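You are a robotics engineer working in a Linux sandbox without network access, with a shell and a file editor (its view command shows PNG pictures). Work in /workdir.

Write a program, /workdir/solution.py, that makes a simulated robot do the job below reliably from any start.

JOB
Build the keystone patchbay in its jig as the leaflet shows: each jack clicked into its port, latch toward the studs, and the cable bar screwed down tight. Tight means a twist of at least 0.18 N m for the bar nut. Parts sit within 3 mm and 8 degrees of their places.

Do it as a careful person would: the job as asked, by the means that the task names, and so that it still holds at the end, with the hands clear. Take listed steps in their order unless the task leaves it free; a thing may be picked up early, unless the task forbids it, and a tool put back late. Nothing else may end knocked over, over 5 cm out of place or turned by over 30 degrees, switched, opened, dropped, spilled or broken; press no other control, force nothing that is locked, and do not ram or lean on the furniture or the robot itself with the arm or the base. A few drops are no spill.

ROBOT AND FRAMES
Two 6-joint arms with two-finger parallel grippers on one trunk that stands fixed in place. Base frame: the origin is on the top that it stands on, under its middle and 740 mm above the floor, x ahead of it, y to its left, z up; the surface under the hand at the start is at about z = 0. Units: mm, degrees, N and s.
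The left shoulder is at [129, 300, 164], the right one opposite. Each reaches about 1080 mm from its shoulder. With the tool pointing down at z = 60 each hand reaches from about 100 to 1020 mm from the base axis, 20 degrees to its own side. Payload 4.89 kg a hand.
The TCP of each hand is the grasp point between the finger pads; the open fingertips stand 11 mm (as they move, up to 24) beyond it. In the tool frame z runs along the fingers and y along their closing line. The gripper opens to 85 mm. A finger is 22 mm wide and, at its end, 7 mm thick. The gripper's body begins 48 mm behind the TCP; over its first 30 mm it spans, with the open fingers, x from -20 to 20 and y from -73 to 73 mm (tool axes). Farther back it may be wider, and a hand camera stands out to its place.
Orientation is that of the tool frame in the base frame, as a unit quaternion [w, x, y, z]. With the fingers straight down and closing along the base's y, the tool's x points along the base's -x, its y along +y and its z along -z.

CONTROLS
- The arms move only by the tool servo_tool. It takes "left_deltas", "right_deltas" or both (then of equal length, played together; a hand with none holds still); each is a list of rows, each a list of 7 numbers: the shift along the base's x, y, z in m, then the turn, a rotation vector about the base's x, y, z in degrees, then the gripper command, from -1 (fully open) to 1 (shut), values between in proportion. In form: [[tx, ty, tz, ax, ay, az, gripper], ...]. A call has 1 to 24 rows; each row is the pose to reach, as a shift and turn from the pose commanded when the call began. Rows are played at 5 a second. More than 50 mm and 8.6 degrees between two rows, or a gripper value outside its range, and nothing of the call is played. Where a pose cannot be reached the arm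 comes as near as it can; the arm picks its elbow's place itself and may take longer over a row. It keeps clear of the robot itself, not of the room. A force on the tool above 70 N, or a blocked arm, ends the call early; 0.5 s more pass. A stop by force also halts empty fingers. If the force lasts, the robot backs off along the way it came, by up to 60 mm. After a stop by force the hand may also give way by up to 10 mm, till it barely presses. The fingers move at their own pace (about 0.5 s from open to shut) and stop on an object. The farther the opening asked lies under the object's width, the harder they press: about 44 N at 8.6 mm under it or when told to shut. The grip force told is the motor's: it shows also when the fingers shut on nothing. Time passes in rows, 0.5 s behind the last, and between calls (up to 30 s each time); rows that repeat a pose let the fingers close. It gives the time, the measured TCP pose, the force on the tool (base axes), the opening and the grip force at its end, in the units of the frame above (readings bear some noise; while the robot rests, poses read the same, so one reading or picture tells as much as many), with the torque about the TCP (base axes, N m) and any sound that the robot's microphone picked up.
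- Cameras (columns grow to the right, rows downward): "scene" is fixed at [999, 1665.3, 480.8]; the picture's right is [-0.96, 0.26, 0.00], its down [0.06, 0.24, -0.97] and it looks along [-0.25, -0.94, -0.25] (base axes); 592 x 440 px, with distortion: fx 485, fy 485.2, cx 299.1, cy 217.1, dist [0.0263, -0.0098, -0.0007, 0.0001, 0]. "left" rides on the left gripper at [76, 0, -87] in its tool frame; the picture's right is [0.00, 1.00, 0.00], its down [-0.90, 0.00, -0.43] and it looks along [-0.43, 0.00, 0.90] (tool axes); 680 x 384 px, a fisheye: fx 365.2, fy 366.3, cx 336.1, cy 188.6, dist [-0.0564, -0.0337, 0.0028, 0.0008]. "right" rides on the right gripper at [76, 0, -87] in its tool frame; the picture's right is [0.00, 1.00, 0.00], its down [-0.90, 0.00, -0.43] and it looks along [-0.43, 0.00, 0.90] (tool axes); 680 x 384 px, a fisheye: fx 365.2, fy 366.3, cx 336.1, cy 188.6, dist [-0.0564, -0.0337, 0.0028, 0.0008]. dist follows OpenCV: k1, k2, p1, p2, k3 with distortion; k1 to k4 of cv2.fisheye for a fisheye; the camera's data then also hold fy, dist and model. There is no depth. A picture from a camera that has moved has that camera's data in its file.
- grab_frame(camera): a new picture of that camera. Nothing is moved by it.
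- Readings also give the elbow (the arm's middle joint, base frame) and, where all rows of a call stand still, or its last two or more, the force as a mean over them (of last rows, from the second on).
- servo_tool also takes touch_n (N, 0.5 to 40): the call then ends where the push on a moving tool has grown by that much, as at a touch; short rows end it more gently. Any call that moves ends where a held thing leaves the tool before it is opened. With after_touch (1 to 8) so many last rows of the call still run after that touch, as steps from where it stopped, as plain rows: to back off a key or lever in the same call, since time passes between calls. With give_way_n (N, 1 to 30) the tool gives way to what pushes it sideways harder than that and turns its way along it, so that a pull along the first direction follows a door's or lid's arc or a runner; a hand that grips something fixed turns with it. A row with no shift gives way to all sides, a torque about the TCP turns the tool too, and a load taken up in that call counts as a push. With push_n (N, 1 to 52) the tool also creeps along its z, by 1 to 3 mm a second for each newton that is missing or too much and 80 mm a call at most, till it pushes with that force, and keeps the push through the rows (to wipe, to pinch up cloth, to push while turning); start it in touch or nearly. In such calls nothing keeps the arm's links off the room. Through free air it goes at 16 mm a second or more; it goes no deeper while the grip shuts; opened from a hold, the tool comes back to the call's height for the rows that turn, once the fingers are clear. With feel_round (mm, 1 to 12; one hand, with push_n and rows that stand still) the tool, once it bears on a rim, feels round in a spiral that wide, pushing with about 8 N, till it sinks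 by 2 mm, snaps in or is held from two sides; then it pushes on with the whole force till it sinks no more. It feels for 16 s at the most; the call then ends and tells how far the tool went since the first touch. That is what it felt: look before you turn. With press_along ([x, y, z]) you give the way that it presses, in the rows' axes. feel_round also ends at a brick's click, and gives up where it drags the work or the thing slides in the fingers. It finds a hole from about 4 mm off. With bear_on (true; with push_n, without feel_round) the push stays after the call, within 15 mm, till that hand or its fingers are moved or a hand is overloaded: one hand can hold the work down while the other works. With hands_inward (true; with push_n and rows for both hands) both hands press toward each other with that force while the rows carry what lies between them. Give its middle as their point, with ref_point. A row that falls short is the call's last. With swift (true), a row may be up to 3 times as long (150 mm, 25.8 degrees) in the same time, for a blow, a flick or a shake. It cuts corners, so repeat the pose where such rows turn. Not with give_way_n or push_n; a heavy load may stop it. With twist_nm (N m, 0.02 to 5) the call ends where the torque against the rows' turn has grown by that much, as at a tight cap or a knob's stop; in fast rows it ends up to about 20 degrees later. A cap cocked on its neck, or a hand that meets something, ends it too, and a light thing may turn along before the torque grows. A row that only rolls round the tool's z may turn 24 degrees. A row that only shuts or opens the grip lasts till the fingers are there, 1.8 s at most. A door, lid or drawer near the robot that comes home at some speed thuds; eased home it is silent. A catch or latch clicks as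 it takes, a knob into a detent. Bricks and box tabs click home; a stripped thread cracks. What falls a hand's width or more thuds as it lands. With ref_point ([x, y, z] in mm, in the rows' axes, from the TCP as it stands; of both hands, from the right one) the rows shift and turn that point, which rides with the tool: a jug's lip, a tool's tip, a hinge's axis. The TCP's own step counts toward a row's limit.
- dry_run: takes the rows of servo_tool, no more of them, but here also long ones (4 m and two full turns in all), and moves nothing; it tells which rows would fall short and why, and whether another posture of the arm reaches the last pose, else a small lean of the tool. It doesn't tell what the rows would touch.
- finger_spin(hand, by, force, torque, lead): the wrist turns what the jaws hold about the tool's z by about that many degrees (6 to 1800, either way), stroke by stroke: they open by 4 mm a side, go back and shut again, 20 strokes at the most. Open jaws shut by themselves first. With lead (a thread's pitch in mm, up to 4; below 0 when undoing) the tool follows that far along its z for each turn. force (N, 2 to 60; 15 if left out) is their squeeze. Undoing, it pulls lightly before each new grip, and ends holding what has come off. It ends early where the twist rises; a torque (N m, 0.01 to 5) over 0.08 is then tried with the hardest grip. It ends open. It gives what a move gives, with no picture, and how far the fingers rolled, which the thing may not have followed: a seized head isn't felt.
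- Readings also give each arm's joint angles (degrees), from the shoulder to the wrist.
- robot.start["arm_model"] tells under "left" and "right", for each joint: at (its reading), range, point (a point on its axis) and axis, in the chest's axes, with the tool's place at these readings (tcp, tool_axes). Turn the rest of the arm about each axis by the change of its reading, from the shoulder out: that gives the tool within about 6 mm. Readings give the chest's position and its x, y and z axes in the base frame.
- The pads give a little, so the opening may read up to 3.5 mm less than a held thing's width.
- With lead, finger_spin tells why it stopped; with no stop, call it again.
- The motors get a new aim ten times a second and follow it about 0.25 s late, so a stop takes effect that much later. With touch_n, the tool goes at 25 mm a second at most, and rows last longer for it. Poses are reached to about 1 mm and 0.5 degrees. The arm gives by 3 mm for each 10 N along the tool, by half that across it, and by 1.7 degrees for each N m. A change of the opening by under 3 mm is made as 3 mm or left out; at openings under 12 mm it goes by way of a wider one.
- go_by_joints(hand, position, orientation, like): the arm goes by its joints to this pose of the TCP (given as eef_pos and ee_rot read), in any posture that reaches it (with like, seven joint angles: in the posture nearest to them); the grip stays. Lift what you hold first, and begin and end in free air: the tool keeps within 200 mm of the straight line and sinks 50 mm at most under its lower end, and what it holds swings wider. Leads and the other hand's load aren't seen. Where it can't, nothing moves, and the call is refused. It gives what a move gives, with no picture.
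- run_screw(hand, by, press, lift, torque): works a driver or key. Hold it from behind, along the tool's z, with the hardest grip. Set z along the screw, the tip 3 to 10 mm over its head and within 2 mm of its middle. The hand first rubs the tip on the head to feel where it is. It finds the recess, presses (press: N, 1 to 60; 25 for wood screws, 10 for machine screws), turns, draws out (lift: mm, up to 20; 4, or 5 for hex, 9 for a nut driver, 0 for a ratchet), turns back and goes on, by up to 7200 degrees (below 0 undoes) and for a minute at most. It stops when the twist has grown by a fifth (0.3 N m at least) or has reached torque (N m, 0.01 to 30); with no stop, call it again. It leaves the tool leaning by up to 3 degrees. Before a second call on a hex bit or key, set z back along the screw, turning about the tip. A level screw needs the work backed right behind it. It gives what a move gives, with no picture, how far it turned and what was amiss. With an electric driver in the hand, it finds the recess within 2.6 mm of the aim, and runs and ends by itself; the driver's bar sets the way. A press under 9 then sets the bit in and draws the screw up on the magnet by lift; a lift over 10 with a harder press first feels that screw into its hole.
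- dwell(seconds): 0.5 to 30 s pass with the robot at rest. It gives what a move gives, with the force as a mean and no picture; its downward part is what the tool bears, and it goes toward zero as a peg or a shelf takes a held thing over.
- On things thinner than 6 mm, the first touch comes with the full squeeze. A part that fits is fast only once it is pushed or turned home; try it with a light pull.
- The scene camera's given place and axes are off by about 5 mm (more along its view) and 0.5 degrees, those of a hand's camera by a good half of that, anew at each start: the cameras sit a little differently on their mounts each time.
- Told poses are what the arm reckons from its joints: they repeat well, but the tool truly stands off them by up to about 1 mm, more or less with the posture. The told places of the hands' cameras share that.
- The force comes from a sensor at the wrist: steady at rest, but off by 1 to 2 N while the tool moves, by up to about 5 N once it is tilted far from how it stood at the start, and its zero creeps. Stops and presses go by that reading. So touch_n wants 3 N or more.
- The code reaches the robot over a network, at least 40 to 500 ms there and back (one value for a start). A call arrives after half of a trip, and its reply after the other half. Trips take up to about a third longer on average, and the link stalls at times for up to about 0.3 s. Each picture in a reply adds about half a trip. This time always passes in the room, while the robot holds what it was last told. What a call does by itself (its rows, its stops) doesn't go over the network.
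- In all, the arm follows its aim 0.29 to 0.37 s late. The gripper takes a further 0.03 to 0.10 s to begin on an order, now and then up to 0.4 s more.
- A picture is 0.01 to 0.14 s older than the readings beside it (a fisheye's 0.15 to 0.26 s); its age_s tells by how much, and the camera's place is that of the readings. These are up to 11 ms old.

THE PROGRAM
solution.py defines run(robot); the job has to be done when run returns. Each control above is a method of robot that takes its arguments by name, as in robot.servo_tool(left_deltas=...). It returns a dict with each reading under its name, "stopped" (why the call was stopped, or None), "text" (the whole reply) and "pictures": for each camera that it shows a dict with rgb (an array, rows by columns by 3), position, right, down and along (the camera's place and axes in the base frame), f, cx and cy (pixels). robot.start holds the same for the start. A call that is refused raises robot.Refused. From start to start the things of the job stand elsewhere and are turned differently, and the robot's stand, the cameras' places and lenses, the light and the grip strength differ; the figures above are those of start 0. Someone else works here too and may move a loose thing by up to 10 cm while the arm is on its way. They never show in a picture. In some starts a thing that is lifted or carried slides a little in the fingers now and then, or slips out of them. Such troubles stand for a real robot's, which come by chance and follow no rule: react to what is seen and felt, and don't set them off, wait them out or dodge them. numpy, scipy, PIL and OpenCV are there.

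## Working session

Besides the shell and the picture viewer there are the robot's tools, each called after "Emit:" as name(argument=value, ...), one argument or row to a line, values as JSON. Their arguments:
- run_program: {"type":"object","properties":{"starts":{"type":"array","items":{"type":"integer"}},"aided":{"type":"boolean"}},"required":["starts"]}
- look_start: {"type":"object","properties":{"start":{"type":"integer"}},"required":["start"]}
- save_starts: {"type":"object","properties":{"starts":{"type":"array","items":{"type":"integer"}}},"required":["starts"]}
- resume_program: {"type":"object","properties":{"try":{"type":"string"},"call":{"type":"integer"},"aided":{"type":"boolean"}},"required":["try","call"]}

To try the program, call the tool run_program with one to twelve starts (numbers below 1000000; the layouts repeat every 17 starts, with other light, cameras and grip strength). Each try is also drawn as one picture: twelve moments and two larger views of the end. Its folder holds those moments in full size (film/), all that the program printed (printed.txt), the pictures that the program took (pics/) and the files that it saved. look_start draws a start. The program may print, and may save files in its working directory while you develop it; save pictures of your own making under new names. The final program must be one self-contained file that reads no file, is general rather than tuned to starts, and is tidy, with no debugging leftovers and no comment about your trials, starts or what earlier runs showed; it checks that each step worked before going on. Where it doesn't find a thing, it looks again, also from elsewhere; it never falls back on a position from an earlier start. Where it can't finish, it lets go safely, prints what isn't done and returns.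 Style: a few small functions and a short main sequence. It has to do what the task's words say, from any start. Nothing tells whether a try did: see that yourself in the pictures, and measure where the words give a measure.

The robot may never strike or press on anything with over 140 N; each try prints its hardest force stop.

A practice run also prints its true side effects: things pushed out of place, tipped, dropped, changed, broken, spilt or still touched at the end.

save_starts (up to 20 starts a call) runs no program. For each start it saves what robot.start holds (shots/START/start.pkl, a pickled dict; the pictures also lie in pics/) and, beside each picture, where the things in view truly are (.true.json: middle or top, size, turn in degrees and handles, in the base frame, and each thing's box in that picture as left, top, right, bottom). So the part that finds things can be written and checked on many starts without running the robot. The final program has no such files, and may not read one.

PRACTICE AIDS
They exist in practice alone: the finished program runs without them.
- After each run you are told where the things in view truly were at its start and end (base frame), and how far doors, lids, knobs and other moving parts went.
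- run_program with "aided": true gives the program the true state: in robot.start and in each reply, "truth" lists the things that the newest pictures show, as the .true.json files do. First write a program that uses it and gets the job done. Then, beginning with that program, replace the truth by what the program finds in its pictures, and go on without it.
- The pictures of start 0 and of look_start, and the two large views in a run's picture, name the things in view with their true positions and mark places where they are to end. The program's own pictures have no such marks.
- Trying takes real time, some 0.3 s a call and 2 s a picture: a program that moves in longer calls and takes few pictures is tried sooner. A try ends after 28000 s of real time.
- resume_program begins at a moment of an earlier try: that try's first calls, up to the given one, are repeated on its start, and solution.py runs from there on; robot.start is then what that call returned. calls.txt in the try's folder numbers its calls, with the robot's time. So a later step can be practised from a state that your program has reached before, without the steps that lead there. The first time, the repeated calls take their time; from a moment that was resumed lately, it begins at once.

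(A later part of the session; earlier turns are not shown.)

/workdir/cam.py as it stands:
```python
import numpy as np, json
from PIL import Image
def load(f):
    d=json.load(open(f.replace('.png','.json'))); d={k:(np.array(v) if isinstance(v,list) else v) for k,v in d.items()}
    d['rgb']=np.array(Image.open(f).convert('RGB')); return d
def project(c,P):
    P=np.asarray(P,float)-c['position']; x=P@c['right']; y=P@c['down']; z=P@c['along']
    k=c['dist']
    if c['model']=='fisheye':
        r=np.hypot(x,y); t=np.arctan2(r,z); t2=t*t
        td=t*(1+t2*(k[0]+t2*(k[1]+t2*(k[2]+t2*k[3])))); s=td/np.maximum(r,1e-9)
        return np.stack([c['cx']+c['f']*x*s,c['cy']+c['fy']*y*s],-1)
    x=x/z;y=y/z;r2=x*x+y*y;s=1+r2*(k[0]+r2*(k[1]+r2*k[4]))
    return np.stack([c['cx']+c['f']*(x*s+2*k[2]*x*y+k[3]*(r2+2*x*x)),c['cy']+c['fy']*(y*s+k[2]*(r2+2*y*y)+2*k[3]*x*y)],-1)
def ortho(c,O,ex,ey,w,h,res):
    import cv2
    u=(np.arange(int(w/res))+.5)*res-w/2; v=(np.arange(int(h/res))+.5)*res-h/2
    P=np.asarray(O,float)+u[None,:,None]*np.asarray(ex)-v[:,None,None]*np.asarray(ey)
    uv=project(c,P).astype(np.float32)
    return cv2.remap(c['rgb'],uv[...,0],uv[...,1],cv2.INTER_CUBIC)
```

```bash
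cd /workdir; cat $(ls -d runs/* | tail -1)/printed.txt | cut -c1-200 | head -44
```

```text
stroke t 196.1 pos [231.8 290.2  88.3] err None F [-0.8 -2.8  1.2] T [-0.17, 0.2, 0.05] gap 25.7 grip 17.2 stop None []
120.51012235542109 11
stroke t 201.5 pos [231.8 290.1  88.1] err None F [-4.1 -2.7  2.1] T [-0.09, 0.14, 0.05] gap 25.7 grip 17.8 stop None []
240.50970733334242 23
stroke t 207.5 pos [231.3 289.8  88. ] err None F [-4.  -1.7  2.2] T [-0.17, 0.24, 0.05] gap 24.0 grip 16.3 stop None []
360.6143539621005 37
stroke t 213.4 pos [231.6 289.8  87.7] err None F [-4.  -2.5  1.6] T [-0.07, 0.13, 0.05] gap 25.7 grip 17.1 stop None []
480.6134708206618 50
stroke t 219.4 pos [231.4 289.8  87. ] err None F [-3.6 -2.7  1.2] T [-0.09, 0.28, 0.06] gap 25.7 grip 17.4 stop None []
600.7185537713451 62
stroke t 225.3 pos [231.4 290.   87.2] err None F [-4.6 -3.   1.7] T [-0.02, 0.27, 0.06] gap 24.0 grip 16.9 stop None []
720.9731637378236 75
stroke t 231.2 pos [231.5 289.8  86.8] err None F [-3.9 -2.5  2.6] T [-0.01, 0.3, 0.04] gap 25.7 grip 17.3 stop None []
841.3338202223812 88
stroke t 237.1 pos [231.6 289.9  86.5] err None F [-4.4 -2.4  2. ] T [-0.15, 0.02, 0.03] gap 25.7 grip 17.7 stop None []
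961.6946759250017 100
stroke t 243.0 pos [231.7 289.7  86.3] err None F [-3.8 -2.6  1.5] T [-0.09, 0.14, 0.04] gap 24.0 grip 16.7 stop None []
1082.161273196716 113
stroke t 248.8 pos [231.8 289.8  85.7] err None F [-4.5 -2.6  1.6] T [-0.07, 0.07, 0.05] gap 25.7 grip 16.9 stop None []
1202.1603900552773 125
stroke t 255.0 pos [232.1 289.9  85.4] err None F [-4.5 -2.2  1.4] T [-0.15, 0.07, 0.06] gap 25.7 grip 17.8 stop None []
1322.1596737362954 139
stroke t 261.1 pos [232.2 290.3  85.8] err None F [-0.1  0.5  1.2] T [-0.05, 0.08, 0.03] gap 24.0 grip 16.9 stop None []
1442.1593516871342 154
stroke t 266.6 pos [232.1 290.3  85.2] err None F [-0.2  0.7  1. ] T [-0.08, 0.01, 0.05] gap 25.7 grip 16.5 stop None []
1562.0532471762426 167
stroke t 272.2 pos [232.2 290.1  84.9] err None F [-0.1  1.7  0.4] T [-0.21, 0.04, 0.02] gap 25.7 grip 18.3 stop None []
1682.3084188039422 180
stroke t 277.6 pos [232.2 290.1  84.4] err None F [0.4 1.  0.6] T [-0.09, 0.09, 0.03] gap 24.0 grip 16.6 stop None []
1802.5635904316418 194
stroke t 283.1 pos [232.  289.9  84. ] err None F [-2.6  0.2  1.6] T [-0.04, 0.08, 0.04] gap 25.7 grip 17.0 stop None []
1922.5634866762105 207
([233.0, 290.0, 64.0], 126.0)
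1935 [-0.17, 0.06, 0.05] [0.4 0.8 0.2] 25.7 [] 
1947 [-0.04, 0.06, 0.01] [0.3 0.2 0.3] 25.7 [] 
1959 [-0.1, -0.07, 0.02] [-0.6  0.4  0. ] 25.7 [] 
1971 [-0.18, -0.03, 0.0] [-0.2  1.   0.8] 25.7 [] 
1983 [-0.02, 0.02, 0.01] [-0.2  0.   0.5] 25.7 [] 
1995 [-0.01, 0.0, 0.03] [-0.1  0.1  0. ] 25.7 [] 
2007 [-0.12, 0.12, 0.0] [0.5 0.7 0.9] 25.7 [] 
2019 [-0.11, 0.04, -0.01] [0.1 0.7 0.4] 25.7 [] 
2031 [-0.04, 0.05, 0.0] [ 0.6 -0.1 -0.1] 25.7 [] 
2043 [-0.12, 0.09, 0.03] [ 0.5 -0.3  0.6] 25.7 [] 
2055 [-0.21, 0.06, -0.09] [ 0.2  0.3 -0.3] 24.0 [] 
```

```bash
cd /workdir; ls; cat build.sh; cat src/a_geometry.py src/b_models.py
```

```text
__pycache__
build.sh
cal0.pkl
cam.py
crop1.py
dev.py
ex1.py
ex2.py
ex3.py
ex4.py
ex5.py
ex6.py
ex7.py
ex_common.py
ex_head.py
fit0.pkl
fit0.py
kin0.py
lay.py
layouts.txt
mont.py
o1.py
pics
runs
shots
solution.py
src
start0
t1.py
t_cal.py
t_dry.py
t_fk.py
t_h.py
t_jack.py
t_kin.py
t_v.py
v
#!/bin/bash
# usage: build.sh [experiment file]  - concatenates the sources (and an experiment) into solution.py
cd /workdir; cat src/*.py $@ > solution.py; python3 -m py_compile solution.py
import functools

import cv2
import numpy as np
from scipy import ndimage
from scipy.spatial.transform import Rotation

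X, Y, Z = np.eye(3)


# ---------------------------------------------------------------- frames

def unit(v):
    return v / np.linalg.norm(v, axis=-1, keepdims=True)


def frame(axes=np.eye(3), origin=(0, 0, 0)):
    pose = np.eye(4)
    pose[:3, :3], pose[:3, 3] = axes, origin
    return pose


def shift(x=0.0, y=0.0, z=0.0):
    return frame(origin=(x, y, z))


def turn(axis, degrees=1.0):
    return frame(cv2.Rodrigues(np.radians(np.asarray(axis, float) * degrees))[0])


def inverse(pose):
    return frame(pose[:3, :3].T, -pose[:3, :3].T @ pose[:3, 3])


def carry(pose, points):
    return np.asarray(points) @ pose[:3, :3].T + pose[:3, 3]


def nudged(pose, step):
    """The pose after a shift (mm) and a turn about its own origin (degrees), both in base axes."""
    return frame(turn(step[3:])[:3, :3] @ pose[:3, :3], pose[:3, 3] + step[:3])


def step_between(start, goal):
    spin = Rotation.from_matrix(goal[:3, :3] @ start[:3, :3].T).as_rotvec(degrees=True)
    return np.r_[goal[:3, 3] - start[:3, 3], spin]


def apart(a, b):
    """Distance (mm) and angle (degrees) between two poses."""
    step = step_between(a, b)
    return np.linalg.norm(step[:3]), np.linalg.norm(step[3:])


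def heading(v):
    return np.degrees(np.arctan2(v[1], v[0]))


# ---------------------------------------------------------------- shapes

BODY, CAP, DARK, OTHER = range(4)


class Piece:
    """A convex solid between two polygons."""

    def __init__(self, bottom, top, paint=OTHER):
        self.corners, self.paint = np.vstack([bottom, top]), paint
        self.middle = self.corners.mean(0)
        self.radius = np.linalg.norm(self.corners - self.middle, axis=1).max()
        normals = np.vstack([np.cross(np.roll(bottom, -1, 0) - bottom, top - bottom),
                             [np.cross(ring[1] - ring[0], ring[2] - ring[0]) for ring in (bottom, top)]])
        anchors = np.vstack([bottom, bottom[0], top[0]])
        self.normals = unit(normals * np.sign((normals * (anchors - self.middle)).sum(1))[:, None])
        self.offsets = (self.normals * anchors).sum(1)


def oblong(x0, x1, y0, y1, z):
    return np.array([[x0, y0, z], [x1, y0, z], [x1, y1, z], [x0, y1, z]], float)


def box(x0, x1, y0, y1, z0, z1, paint=OTHER):
    return Piece(oblong(x0, x1, y0, y1, z0), oblong(x0, x1, y0, y1, z1), paint)


def drum(radius, z0, z1, paint=OTHER, x=0.0, y=0.0, sides=12):
    angles = np.arange(sides) * 2 * np.pi / sides
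    reach = radius * 2 / (1 + np.cos(np.pi / sides))
    ring = np.c_[x + reach * np.cos(angles), y + reach * np.sin(angles), np.zeros(sides)]
    return Piece(ring + z0 * Z, ring + z1 * Z, paint)


# ---------------------------------------------------------------- the hand and the kit

CAMERA_MOUNT = frame([[0, -0.9028, -0.4300], [1, 0, 0], [0, -0.4300, 0.9028]], (76.3, 0, -86.9))
LENS_BLUR = 1.2
MISFIT_SCALE = 14.0


def fingertip(gap):
    """How far the fingertips stand beyond the TCP at this opening."""
    return 24.2 - 57 * (1 - np.sqrt(1 - (gap / 114 - 0.096) ** 2))


def finger_shape(gap):
    tip, half = fingertip(gap), gap / 2
    return [box(-11, 11, *sorted(side * np.array([half, half + thick])), tip - 45, tip - back)
            for side in (-1, 1) for thick, back in ((7, 0), (13, 7))]


# A jack's z runs from its nose to its cap, and its y points to the latch.
JACK = [Piece(oblong(-5.7, 5.7, -6.5, 6.5, 0), oblong(-7.2, 7.2, -8.05, 8.05, 1.7), BODY),
        box(-7.2, 7.2, -8.05, 8.05, 1.7, 9.3, BODY), box(-8.1, 8.1, -9.65, 9.65, 9.3, 26.1, BODY),
        box(-4.3, 4.3, 10.2, 13, 10.9, 26.1, BODY), box(-4.3, 4.3, 10.2, 14.9, 26.1, 28.5, BODY),
        box(-6.85, 6.85, -8, 8, 26.1, 31.2, CAP), box(-2.35, 2.35, -7.5, 7.5, 31, 31.3, BODY),
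        box(-6, 6, -4.5, 4.5, -0.05, 0.1, DARK),
        *(box(x - 1.35, x + 1.35, y - 0.85, y + 0.85, 31, 31.3) for x in (-5.2, 5.2) for y in (-5.3, -1.8, 1.8, 5.3))]

SPACER = [drum(7, 0, 34, sides=16), drum(3.2, 33, 34.1, DARK)]
NUT = [drum(13, 0, 15, BODY, sides=20), drum(3, 14, 15.1, DARK)]
BAR = [box(-120, 120, -9, 9, 0, 5), *(drum(3.2, 4, 5.1, DARK, x) for x in (-108, 108)),
       *(drum(2, 4, 5.1, DARK, x, sides=8) for x in range(-84, 85, 24))]

# The panel's frame lies on the table under its middle: x from port 1 to port 8, y toward the studs.
BOARD_TOP, PANEL_TOP, STUD_TOP = 8.0, 16.2, 62.3
PORTS = {number: np.array([24.0 * number - 108, -4.8]) for number in range(1, 9)}
STUDS = [np.array([x, 13.9]) for x in (-108.0, 108.0)]


def panel_shape():
    webs = np.r_[-127, [x + side for x, _ in PORTS.values() for side in (-7.6, 7.6)], 127].reshape(-1, 2)
    plates = [(-127, 127, -26.9, -13.2), (-127, 127, 3.6, 26.9)] + [(*web, -13.2, 3.6) for web in webs]
    corners = [(*sorted(np.multiply(xs, a)), *sorted(np.multiply(ys, b))) for a in (-1, 1) for b in (-1, 1)
               for xs, ys in (((109.5, 127.9), (27.8, 33.2)), ((127.9, 133.3), (13.7, 33.2)))]
    return ([box(*plate, BOARD_TOP, PANEL_TOP) for plate in plates]
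            + [box(*corner, BOARD_TOP, 14.3) for corner in corners]
            + [drum(2.7, PANEL_TOP, STUD_TOP, OTHER, *stud, 6) for stud in STUDS]
            + [box(-121, -102.6, -24.2, -11.7, 15, PANEL_TOP + 0.2)])


PANEL = panel_shape()
```

```bash
cd /workdir; cat src/c_vision.py src/d_arm.py
```

```text
# ---------------------------------------------------------------- pictures

class Shot:
    """One picture of a hand camera, with the true camera pose as far as it is known."""

    def __init__(self, picture, arm):
        self.lens, self.arm, self.gap = picture, arm, arm.gap
        self.rgb = picture["rgb"].astype(np.float32)
        axes = np.array([picture["right"], picture["down"], picture["along"]], float).T
        self.told = frame(Rotation.from_matrix(axes).as_matrix(), picture["position"])
        self.tool = self.told @ inverse(CAMERA_MOUNT)

    @property
    def pose(self):
        return self.told @ self.arm.mount_error

    def project(self, points):
        x, y, z = np.moveaxis(carry(inverse(self.pose), points), -1, 0)
        radius = np.maximum(np.hypot(x, y), 1e-9)
        angle = np.minimum(np.arctan2(radius, z), 1.15)
        bent = angle * np.polyval([*self.lens["dist"][::-1], 1], angle ** 2) / radius
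        return np.stack([self.lens["cx"] + self.lens["f"] * x * bent,
                         self.lens["cy"] + self.lens["fy"] * y * bent], -1).astype(np.float32)

    def sample(self, points, blur=0.0):
        """The colours at a grid of points, and which of them lie in the picture."""
        pixels = self.project(points)
        size = np.array(self.rgb.shape[1::-1])
        inside = ((pixels > 1) & (pixels < size - 2)).all(-1)
        inside &= np.linalg.norm(pixels - size / 2, axis=-1) < 0.48 * size[0]
        rgb = cv2.GaussianBlur(self.rgb, (0, 0), blur) if blur > 0.3 else self.rgb
        return cv2.remap(rgb, pixels, None, cv2.INTER_LINEAR, borderMode=cv2.BORDER_REPLICATE), inside


def cast(eye, rays, shape, pose):
    """Depth, face number and paint of what each ray hits first on a shape."""
    start, ways = carry(inverse(pose), eye), (pose[:3, :3].T @ rays.T).astype(np.float32)
    depth = np.full(len(rays), np.inf, np.float32)
    face, paint = np.zeros(len(rays), int), np.full(len(rays), OTHER)
    for number, piece in enumerate(shape):
        toward = (piece.middle - start).astype(np.float32)
        least = np.sqrt(toward @ toward - piece.radius ** 2) if toward @ toward > piece.radius ** 2 else -np.inf
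        near = np.flatnonzero(toward @ ways > least)
        room = (piece.offsets - piece.normals @ start).astype(np.float32)
        if not len(near) or room.min() >= 0:
            continue
        rate = (piece.normals / (room[:, None] + 1e-9)).astype(np.float32) @ ways[:, near]
        front = np.flatnonzero(room < 0)
        enter = rate[front].min(0)
        hit = (enter > np.maximum(rate[room >= 0].max(0), 1e-9)) & (enter * depth[near] > 1)
        near = near[hit]
        depth[near], paint[near] = 1 / enter[hit], piece.paint
        face[near] = 32 * number + front[rate[front][:, hit].argmin(0)]
    return depth, face, paint


class Patch:
    """A window of a shot, redrawn as a pinhole picture about a point, to compare shapes with."""

    def __init__(self, shot, centre, size, scale, scene=(), right=None):
        self.eye, self.scale = shot.pose[:3, 3], scale
        along = unit(centre - self.eye)
        down = unit(np.cross(along, shot.pose[:3, 0] if right is None else right))
        self.axes = np.array([np.cross(down, along), down, along]).T
        self.range = np.linalg.norm(centre - self.eye)
        self.focal = scale * self.range
        width, height = (int(side * scale) for side in size)
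        self.size = height, width
        rows, columns = np.mgrid[:height, :width]
        self.grid = np.stack([columns - (width - 1) / 2, rows - (height - 1) / 2, 0 * rows + self.focal], -1)
        zoom = self.focal / shot.lens["f"]
        self.rgb, self.inside = shot.sample(self.eye + self.grid @ self.axes.T, 0.6 / zoom)
        self.blur = np.hypot(LENS_BLUR * zoom, 0.7)
        dither = np.stack([(columns * 0.755 + rows * 0.57) % 1, (columns * 0.57 + rows * 0.755 + 0.5) % 1,
                           0 * rows + 0.5], -1) - 0.5
        self.rays = unit((self.grid + dither).reshape(-1, 3) @ self.axes.T)
        self.depth, self.face = np.full(len(self.rays), 1e4, np.float32), np.zeros(len(self.rays), int)
        for number, (shape, pose) in enumerate([(finger_shape(shot.gap), shot.tool), *scene]):
            depth, face, _ = cast(self.eye, self.rays, shape, pose)
            nearer = depth < self.depth
            self.depth[nearer], self.face[nearer] = depth[nearer], face[nearer] + 4096 * (number + 1)

    def draw(self, shape, pose):
        """Depth (infinite off the shape), face number and paint per pixel, with the scene around it."""
        depth, face, paint = cast(self.eye, self.rays, shape, pose)
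        seen = depth < self.depth + 3
        maps = np.where(seen, depth, np.inf), np.where(seen, face + 1, self.face), np.where(seen, paint, OTHER)
        return [m.reshape(self.size) for m in maps]

    def shade(self, face):
        """The picture that fits best if the colour varies smoothly within each face."""
        _, face = np.unique(face, return_inverse=True)
        face, cell = face.reshape(self.size), max(2.5 * self.scale, 3)
        rows, columns = np.mgrid[:self.size[0], :self.size[1]] / cell + 1
        high, wide = int(rows.max()) + 3, int(columns.max()) + 3
        slot = ((face * high + (rows + 0.5).astype(int)) * wide + (columns + 0.5).astype(int)).ravel()
        rim = cv2.morphologyEx(face.astype(np.float32), cv2.MORPH_GRADIENT, np.ones((3, 3))) > 0
        weight = (np.exp(-5 * cv2.GaussianBlur(rim.astype(np.float32), (0, 0), self.blur)) * self.inside).ravel()

        def gather(values):
            sums = np.bincount(slot, weight * values, (face.max() + 1) * high * wide).reshape(-1, high, wide)
            return ndimage.gaussian_filter(sums, (0, 1.2, 1.2), mode="constant", truncate=3)

        total, fitted = gather(1.0) + 1e-6, np.zeros_like(self.rgb)
        lookup = np.stack([columns, rows + face * high], -1).astype(np.float32)
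        for _ in range(2):
            rest = (self.rgb - fitted).reshape(-1, 3)
            atlas = np.stack([gather(channel) / total for channel in rest.T], -1).reshape(-1, wide, 3)
            sharp = cv2.remap(atlas.astype(np.float32), lookup, None, cv2.INTER_LINEAR)
            fitted += cv2.GaussianBlur(sharp, (0, 0), self.blur)
        return fitted

    def compare(self, shape, pose):
        """Misfit of the shape at this pose, with its normal equations for a small step of the pose."""
        depth, face, _ = self.draw(shape, pose)
        fitted = self.shade(face)
        error = self.rgb - fitted
        squared = (error ** 2).sum(-1) / MISFIT_SCALE ** 2
        misfit = np.log1p(squared)[self.inside].sum() / self.scale ** 2
        reach = 2 * int(2 * self.blur) + 1
        depth = cv2.erode(np.minimum(depth, 1e4), np.ones((reach, reach)))
        used = (depth < np.minimum(self.depth.reshape(self.size) + 8, 1e4)) & self.inside
        local = unit(self.grid[used]) * depth[used, None]
        d_row, d_column = (g[used] * self.focal / local[:, 2:] for g in np.gradient(fitted, axis=(0, 1)))
        d_along = -(d_column * local[:, :1] + d_row * local[:, 1:2]) / local[:, 2:]
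        by_shift = -np.stack([d_column, d_row, d_along], -1) @ self.axes.T
        lever = local @ self.axes.T + self.eye - pose[:3, 3]
        slope = np.concatenate([by_shift, np.radians(np.cross(lever[:, None], by_shift))], -1).reshape(-1, 6)
        weighted = slope.T * np.repeat(1 / (1 + squared[used] / 4), 3) / (MISFIT_SCALE * self.scale) ** 2
        return misfit, weighted @ slope, weighted @ error[used].ravel()


# ---------------------------------------------------------------- clearances

class Trouble(Exception):
    """A step did not go as planned."""


@functools.lru_cache(None)
def hand_balls(gap):
    """Balls (x, y, z, radius in the tool frame) that cover the fingers, the gripper and its camera."""
    tip, half = fingertip(gap), gap / 2
    knuckle, crank = np.array([half + 25, tip - 45]), np.array([57 + gap / 14, -62 - gap / 4])
    finger = [(x, half + 3.5, tip - 3, 3.5) for x in (-8, -3, 3, 8)]
    finger += [(x, half + 6.5, tip - back, 6.5) for x in (-5, 5) for back in (12, 20, 28, 36)]
    finger += [(x, *(knuckle + (crank - knuckle) * t), 9) for x in (-5, 5) for t in (0, 1 / 3, 2 / 3, 1)]
    finger += [(x, y, z, 10) for x in (-10, 10) for y, z in ((half + 10, tip - 47), (half / 2 + 14, -55))]
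    body = [(0, y, z, 22) for y in (-20, 20) for z in (-70, -88)] + [(0, 0, z, 42) for z in (-115, -138, -160)]
    camera = [(-42, 0, -92, 17), (-42, 0, -110, 17), (55, 0, -112, 14), (81, 0, -97, 22)]
    return np.vstack([finger, np.multiply(finger, (1, -1, 1, 1)), body, camera])


def placed(balls, pose):
    return np.c_[carry(pose, balls[:, :3]), balls[:, 3]]


def rod_balls(rods):
    return np.vstack([np.linspace((*a, radius), (*b, radius), int(np.linalg.norm(b - a) / radius) + 2)
                      for a, b, radius in rods])


def rod_distance(balls, rods):
    """The least gap between any ball and any rod."""
    a, b, radius = (np.array(column) for column in zip(*rods))
    offset = balls[:, None, :3] - a
    along = np.clip((offset * (b - a)).sum(-1) / ((b - a) ** 2).sum(-1), 0, 1)
    return (np.linalg.norm(offset - along[..., None] * (b - a), axis=-1) - radius - balls[:, 3:]).min()


class Room:
    """Boxes to keep clear of, each given as a pose and two opposite corners."""

    def __init__(self, boxes):
        boxes = [(inverse(pose @ shift(*np.mean(corners, 0))), np.ptp(corners, axis=0) / 2)
                 for pose, corners in boxes]
        self.into, self.half = (np.array(column) for column in zip(*boxes))

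    def clearance(self, balls):
        """The least gap between any ball and any box."""
        beyond = np.abs(balls[:, :3] @ self.into[:, :3, :3].transpose(0, 2, 1) + self.into[:, None, :3, 3])
        beyond -= self.half[:, None]
        gaps = np.linalg.norm(np.maximum(beyond, 0), axis=-1) + np.minimum(beyond.max(-1), 0)
        return (gaps - balls[:, 3]).min()


# ---------------------------------------------------------------- arms

UPPER_ARM, FOREARM, WRIST_SIDE, WRIST_LINK, TOOL_LENGTH = 425, 392, 134, 100, 242
TRUNK = [(np.array([0, 0, 0]), np.array([0, 0, 90]), 55), (np.array([0, 0, 90]), np.array([-110, 0, 850]), 28)]
SELF_MARGIN = 28


def line(start, goal, pace=40.0):
    """Poses on the straight way to a goal, at most pace mm apart."""
    step = step_between(start, goal)
    count = int(max(np.linalg.norm(step[:3]) / pace, np.linalg.norm(step[3:]) / 7)) + 1
    return [nudged(start, step * (i + 1) / count) for i in range(count)]


def pointing(point, yaw, lean=0.0):
    """A tool pose at a point: fingers down, camera on the side opposite yaw, leaning to that side."""
    return shift(*point) @ turn(Z, yaw) @ turn(Y, 180 - lean)


class Arm:
    """One arm: its kinematics, its last readings and its moves."""

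    def __init__(self, robot, name):
        self.robot, self.name, self.side = robot, name, 1 if name == "left" else -1
        model = robot.start["arm_model"][name]
        self.shoulder = np.add(robot.start["chest position"], model["point"][0])
        self.limits = np.delete(model["range"], 2, 0) + (2, -2)
        self.mount_error, self.calibrated = np.eye(4), False
        self.opening = 85.0
        self.read(robot.start)
        self.aim = self.pose

    def read(self, reply):
        w, x, y, z = reply[self.name + "_ee_rot"]
        self.pose = frame(Rotation.from_quat([x, y, z, w]).as_matrix(), reply[self.name + "_eef_pos"])
        self.joints = np.delete(reply[self.name + "_joint angles"], 2)
        self.gap = reply[self.name + "_finger_gap"]
        self.force = np.array(reply[self.name + "_wrist_force"], float)
        self.reply = reply

    def solve(self, pose):
        """Joint angles for a tool pose, elbow up and wrist outward, or None."""
        along = pose[:3, 2]
        wrist = pose[:3, 3] - TOOL_LENGTH * along - self.shoulder
        radius = np.hypot(wrist[0], wrist[1])
        if radius < WRIST_SIDE + 5:
            return None
        swing = np.arctan2(wrist[1], wrist[0]) + self.side * np.arcsin(WRIST_SIDE / radius)
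        out, left = np.array([np.cos(swing), np.sin(swing), 0]), np.array([-np.sin(swing), np.cos(swing), 0])
        link = unit(np.array([-along[2] * left[1], along[2] * left[0], along @ out]))
        reach, rise = (wrist - WRIST_LINK * link) @ np.array([out, Z]).T
        cosine = (reach ** 2 + rise ** 2 - UPPER_ARM ** 2 - FOREARM ** 2) / (2 * UPPER_ARM * FOREARM)
        if abs(cosine) > 1:
            return None
        elbow = np.arccos(cosine)
        lift = np.arctan2(reach, rise) - np.arctan2(FOREARM * np.sin(elbow), UPPER_ARM + FOREARM * cosine)
        joints = np.degrees([-self.side * swing, lift, elbow, lift + elbow + np.arctan2(link[2], link @ out),
                             np.arccos(-self.side * along @ left),
                             np.arctan2(-self.side * link @ pose[:3, 1], -link @ pose[:3, 0])])
        fits = (joints > self.limits[:, 0]).all() and (joints < self.limits[:, 1]).all()
        return joints if fits and joints[2] > 15 and 20 < joints[4] < 160 else None

    def skeleton(self, joints):
        """The tool pose for these joint angles, and the links as rods (end, end, radius)."""
        swing, lift, elbow, pitch, yaw, roll = np.radians(joints)
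        out = np.array([np.cos(swing), -self.side * np.sin(swing), 0])
        inward = self.side * np.array([out[1], -out[0], 0])
        bend = self.shoulder + UPPER_ARM * (np.sin(lift) * out + np.cos(lift) * Z)
        end = bend + FOREARM * (np.sin(lift + elbow) * out + np.cos(lift + elbow) * Z)
        dip = lift + elbow - pitch
        link, up = np.cos(dip) * out - np.sin(dip) * Z, np.sin(dip) * out + np.cos(dip) * Z
        along = np.cos(yaw) * inward - np.sin(yaw) * up
        knuckle = end + WRIST_SIDE * inward
        wrist = knuckle + WRIST_LINK * link
        across = self.side * (np.sin(yaw) * inward + np.cos(yaw) * up)
        axes = [self.side * np.sin(roll) * across - np.cos(roll) * link,
                -self.side * np.sin(roll) * link - np.cos(roll) * across, along]
        rods = [(self.shoulder * (1, 1, 0), self.shoulder + 20 * Z, 64),
                (self.shoulder + 38 * inward, self.shoulder + 158 * inward, 56),
                (self.shoulder + 138 * inward, bend + 138 * inward, 50),
                (bend + 27 * inward, bend + 147 * inward, 57),
                (bend + 7 * inward, end + 7 * inward, 36),
                (end - 13 * inward, knuckle, 44),
                (knuckle - 10 * link, wrist + 10 * link, 44),
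                (wrist - 20 * along, wrist + 80 * along, 44)]
        return frame(np.array(axes).T, wrist + TOOL_LENGTH * along), rods

    def clearances(self, joints, room, other):
        """How far the arm stays from the rest of the robot (the other arm given as rods) and from the room."""
        pose, rods = self.skeleton(joints)
        hand, wrist = placed(hand_balls(40), pose), rod_balls(rods[5:])
        whole = np.vstack([hand, wrist, rod_balls(rods[2:5])])
        robot = min(rod_distance(hand, rods[:5]), rod_distance(wrist, rods[:3]), rod_distance(whole, other))
        return min(robot - SELF_MARGIN, rod_distance(whole, TRUNK)), room.clearance(whole)

    def swing(self, start, goal):
        """Joint angles on the way from start to goal, close enough together to be rows."""
        count = 1
        while True:
            path = np.linspace(start, goal, count + 1)
            poses = [self.skeleton(joints)[0] for joints in path]
            excess = max(np.max(np.divide(apart(a, b), (42, 7.2))) for a, b in zip(poses, poses[1:]))
            if excess <= 1:
                return list(path[1:])
            count = int(count * excess) + 1

    def rows(self, poses):
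        """The rows for these poses; their turns grow steadily, also past half a turn."""
        rows, last = [], np.zeros(3)
        for pose in poses:
            step = step_between(self.aim, pose)
            other_way = step[3:] * (1 - 360 / max(np.linalg.norm(step[3:]), 1e-6))
            last = min(step[3:], other_way, key=lambda spin: np.linalg.norm(spin - last))
            rows.append([*(step[:3] / 1000), *last, 1 - self.opening / 42.5])
        return rows

    def rehearse(self, poses):
        """Whether the robot finds all of these poses in reach, one after the other."""
        rows = self.rows(poses)
        picks = np.linspace(0, len(rows) - 1, min(len(rows), 24)).round().astype(int)
        try:
            return "fall short" not in self.robot.dry_run(**{self.name + "_deltas": [rows[i] for i in picks]})["text"]
        except self.robot.Refused:
            return False

    def servo(self, poses, opening=None, **options):
        """One call through these tool poses; the reason if it was stopped."""
        self.opening = self.opening if opening is None else opening
        self.read(self.robot.servo_tool(**{self.name + "_deltas": self.rows(poses)}, **options))
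        self.aim = self.pose if self.reply["stopped"] or "push_n" in options else poses[-1]
        return self.reply["stopped"]

    def follow(self, poses, opening=None):
        """Run through tool poses in free air."""
        for first in range(0, len(poses), 22):
            stretch = poses[first:first + 22]
            stopped = self.servo(stretch + stretch[-1:], opening)
            error = step_between(self.aim, self.pose)
            self.aim = nudged(self.aim, error * (0.25 if np.abs(error).max() < 1.5 else 1))
            if stopped or np.abs(error).max() > 5:
                raise Trouble(f"the {self.name} arm did not get through: {stopped or 'it fell short'}")

    def move(self, goal, opening=None, pace=40.0):
        self.follow(line(self.aim, goal, pace), opening)

    def shoot(self):
        return Shot(self.robot.grab_frame(camera=self.name)["pictures"][self.name], self)
```

```bash
cd /workdir; cat ex_common.py dev.py t_cal.py
```

```text
import pickle, re, time
np.set_printoptions(suppress=True,precision=2,linewidth=200)
def keep(s,tag):
    pickle.dump(dict(lens=s.lens,gap=s.gap,name=s.arm.name,pose=s.arm.pose),open(f'{tag}.pkl','wb')); return s
def jgo(A,goal,opening=None):
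    q=goal if np.ndim(goal)==1 else A.solve(goal)
    if q is None: print('no ik',goal[:3,3]); return False
    poses=[A.skeleton(j)[0] for j in A.swing(A.joints,q)]
    if np.ndim(goal)==2: poses[-1]=goal
    if not A.rehearse(poses): print('rehearse fails',A.name,poses[-1][:3,3]); return False
    A.follow(poses,opening); return True
def arms(robot):
    L=Arm(robot,'left'); R=Arm(robot,'right'); L.other=R; R.other=L; return L,R
def viewing(target,yaw,lean,dist):
    pose=pointing((0,0,0),yaw,lean); c=pose@CAMERA_MOUNT
    return shift(*(np.array(target)-dist*c[:3,2]-c[:3,3]))@pose
PARK={'left':np.array([-160,-5,98,93,90,-100.]),'right':np.array([-35,-5,98,93,90,0.])}
def say(A,tag,goal=None):
    r=A.reply; n=A.name
    print(tag,'t',r['time_s'],'pos',A.pose[:3,3],'err',None if goal is None else step_between(goal,A.pose),'F',A.force,'T',r[n+'_wrist_torque'],'gap',A.gap,'grip',r[n+'_grip_force'],'stop',r['stopped'],[l for l in r['text'].split('\n') if 'sound' in l.lower() or 'heard' in l.lower()])
def refit(shape,pose,shots,centre,size,prior,scene=(),its=(1,1,1,1,1,3,3,3,3,3,3)):
    for sc in its:
        H=np.diag(prior).astype(float); g=0; tot=0
        for s in shots:
            m,h,b=Patch(s,carry(pose,centre),size,sc,scene).compare(shape,pose); H=H+h; g=g+b; tot+=m
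        pose=nudged(pose,1.3*np.linalg.solve(H,g))
    return pose,tot
def fitjack(J,shots,prior=(.1,.1,.1,.1,.1,.1)): return refit(JACK,J,shots,[0,2,16],(52,52),prior)
def grasp(angle,flip,z=19,depth=0,y=2.6):
    # tool in jack frame: angle 0 = from the cap, +90 = from +x
    return shift(0,y,z)@turn(Y,180+angle)@turn(Z,180*flip)@shift(0,0,depth-fingertip(24))
def showhand(A,J,tag):
    print(tag,'jack in tool',carry(inverse(A.pose)@J,[0,2.6,19]),'\n',(inverse(A.pose)@J)[:3,:3])
import glob, pickle, json, time
exec(''.join(open(f).read() for f in sorted(glob.glob('/workdir/src/*.py'))))
from PIL import Image
import cam
np.set_printoptions(suppress=True,precision=2,linewidth=200)
class FakeArm:
    def __init__(s): s.gap=85.; s.mount_error=np.eye(4)
def tile(ims,cols,out,zoom=1):
    ims=[cv2.resize(np.clip(m,0,255).astype(np.uint8),None,fx=zoom,fy=zoom,interpolation=cv2.INTER_CUBIC) if zoom!=1 else np.clip(m,0,255).astype(np.uint8) for m in ims]
    h=max(m.shape[0] for m in ims); w=max(m.shape[1] for m in ims)
    W=np.zeros((h*((len(ims)+cols-1)//cols),w*cols,3),np.uint8)
    for i,m in enumerate(ims): W[(i//cols)*h:(i//cols)*h+m.shape[0],(i%cols)*w:(i%cols)*w+m.shape[1]]=m if m.ndim==3 else m[...,None]
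    Image.fromarray(W).save(out)
def loadshot(f,A):
    d=pickle.load(open(f,'rb')); A.gap=d['gap']; return Shot(d['lens'],A)
def adj(s,P):
    R=s.pose[:3,:3]; lever=P[:3,3]-s.pose[:3,3]
    J=np.zeros((6,12)); J[:,:6]=np.eye(6); J[:3,6:9]=-R; J[3:,9:]=-R; J[:3,9:]=np.radians(np.cross(lever,R.T)).T
    return J
def fitdims(D,keys,model,P,ps,gain=1.3,h=.3):
    def res(d):
        S=model(d); return np.concatenate([((p.rgb-p.shade(p.draw(S,Q)[1]))*p.inside[...,None]).ravel() for p,Q in zip(ps,P)])
    r=res(D); w=1/(1+(r/20)**2); J=np.array([(res(dict(D,**{k:D[k]+h}))-res(dict(D,**{k:D[k]-h})))/(2*h) for k in keys])
    d=-np.linalg.solve((J*w)@J.T+1e3*np.eye(len(J)),(J*w)@r)
    for k,v in zip(keys,d): D[k]=round(float(D[k]+gain*np.clip(v,-.7,.7)),2)
def outline(p,S,J,gain=1.3,z=2):
    f=p.draw(S,J)[1]; im=cv2.resize(np.clip(p.rgb*gain,0,255),None,fx=z,fy=z,interpolation=cv2.INTER_CUBIC)
    f=cv2.resize(cv2.medianBlur(f.astype(np.float32),3),None,fx=z,fy=z,interpolation=cv2.INTER_NEAREST)
    e=np.zeros(f.shape,bool); e[1:]|=f[1:]!=f[:-1]; e[:,1:]|=f[:,1:]!=f[:,:-1]; im[e]=im[e]*.4+np.array([0,255,0])*.6; return im
def big(im,z=2): return cv2.resize(np.clip(im,0,255),None,fx=z,fy=z,interpolation=cv2.INTER_CUBIC)
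from dev import *
A=FakeArm()
shots=[loadshot(f'runs/007_start0/c{i}.pkl',A) for i in range(8)]
D=dict(hx=127,hy=27,pw=7.7,p0=-13.2,p1=3.6,lx0=-121,lx1=-103,ly0=-24,ly1=-11.5,jz=14,ji=.3,jo=5.3,jx=110,jy=14,sy=14,sr=2.5,top=16,st=62)
def panel(d):
    g=type('o',(),d); ports=-84+24*np.arange(8); t=g.top
    xs=np.r_[-g.hx,np.c_[ports-g.pw,ports+g.pw].ravel(),g.hx]
    s=[box(-g.hx,g.hx,-g.hy,g.p0,8,t),box(-g.hx,g.hx,g.p1,g.hy,8,t)]+[box(a,b,g.p0,g.p1,8,t) for a,b in xs.reshape(-1,2)]
    s+=[box(g.lx0,g.lx1,g.ly0,g.ly1,t-1,t+.2)]+[drum(g.sr,t,g.st,x=x,y=g.sy,sides=6) for x in (-108,108)]
    s+=[box(x-3,x+3,-25,-17,t-1,t+.1) for x in ports[:0]]
    for sx in (-1,1):
        for sy in (-1,1):
            for a,b,c,e in ((g.jx,g.hx+g.ji,g.hy+g.ji,g.hy+g.jo),(g.hx+g.ji,g.hx+g.jo,g.jy,g.hy+g.jo)):
                s.append(box(*sorted([sx*a,sx*b]),*sorted([sy*c,sy*e]),8,g.jz))
    return s
P=shift(298.2,376.2,0)@turn(Z,-135)
def patches(scale):
    out=[]
    for s in shots:
        for x in (-95,0,95):
            p=Patch(s,carry(P,[x,0,16]),(95,90),scale,[([box(-300,300,-100,200,0,8)],P)],P[:3,0])
            if p.inside.mean()>.4 and p.range<300: out.append((s,p))
    return out
keys=[k for k in D if k not in ('hx',)]
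for it in range(16):
    t0=time.time(); ps=patches(1 if it<4 else 2); S=panel(D); H=np.zeros((12,12)); g=np.zeros(12); tot=0
    for s,p in ps:
        m,h,b=p.compare(S,P); J=adj(s,P); H+=J.T@h@J; g+=J.T@b; tot+=m
    e=step_between(np.eye(4),A.mount_error)
    pr=np.r_[0,0,1e6,1e7,1e7,0,[.1]*3,[10]*3]
    d=1.3*np.linalg.solve(H+np.diag(pr),g-pr*np.r_[np.zeros(6),e]); P=nudged(P,d[:6]); A.mount_error=A.mount_error@nudged(np.eye(4),d[6:])
    print(it,len(ps),round(tot),P[:3,3],round(heading(P[:3,0]),2),step_between(np.eye(4),A.mount_error),round(time.time()-t0,1))
    if it in (7,9,11,13):
        ps=[p for s,p in patches(2) if p.range<235]; fitdims(D,keys,panel,[P]*len(ps),ps); print(D)
pickle.dump((A.mount_error,P),open('cal0.pkl','wb'))
for s in shots:
    H=0;g=0
    for s2,p in patches(2):
        if s2 is s: m,h,b=p.compare(panel(D),P); H=H+h; g=g+b
    print(np.linalg.solve(H+np.diag([0,0,1e6,1e7,1e7,0]),g))
ps=[p for s,p in patches(2) if p.range<200]; S=panel(D)
tile([m for p in ps for m in (p.rgb,128+2*(p.rgb-p.shade(p.draw(S,P)[1])))],6,'v/a.png')
```

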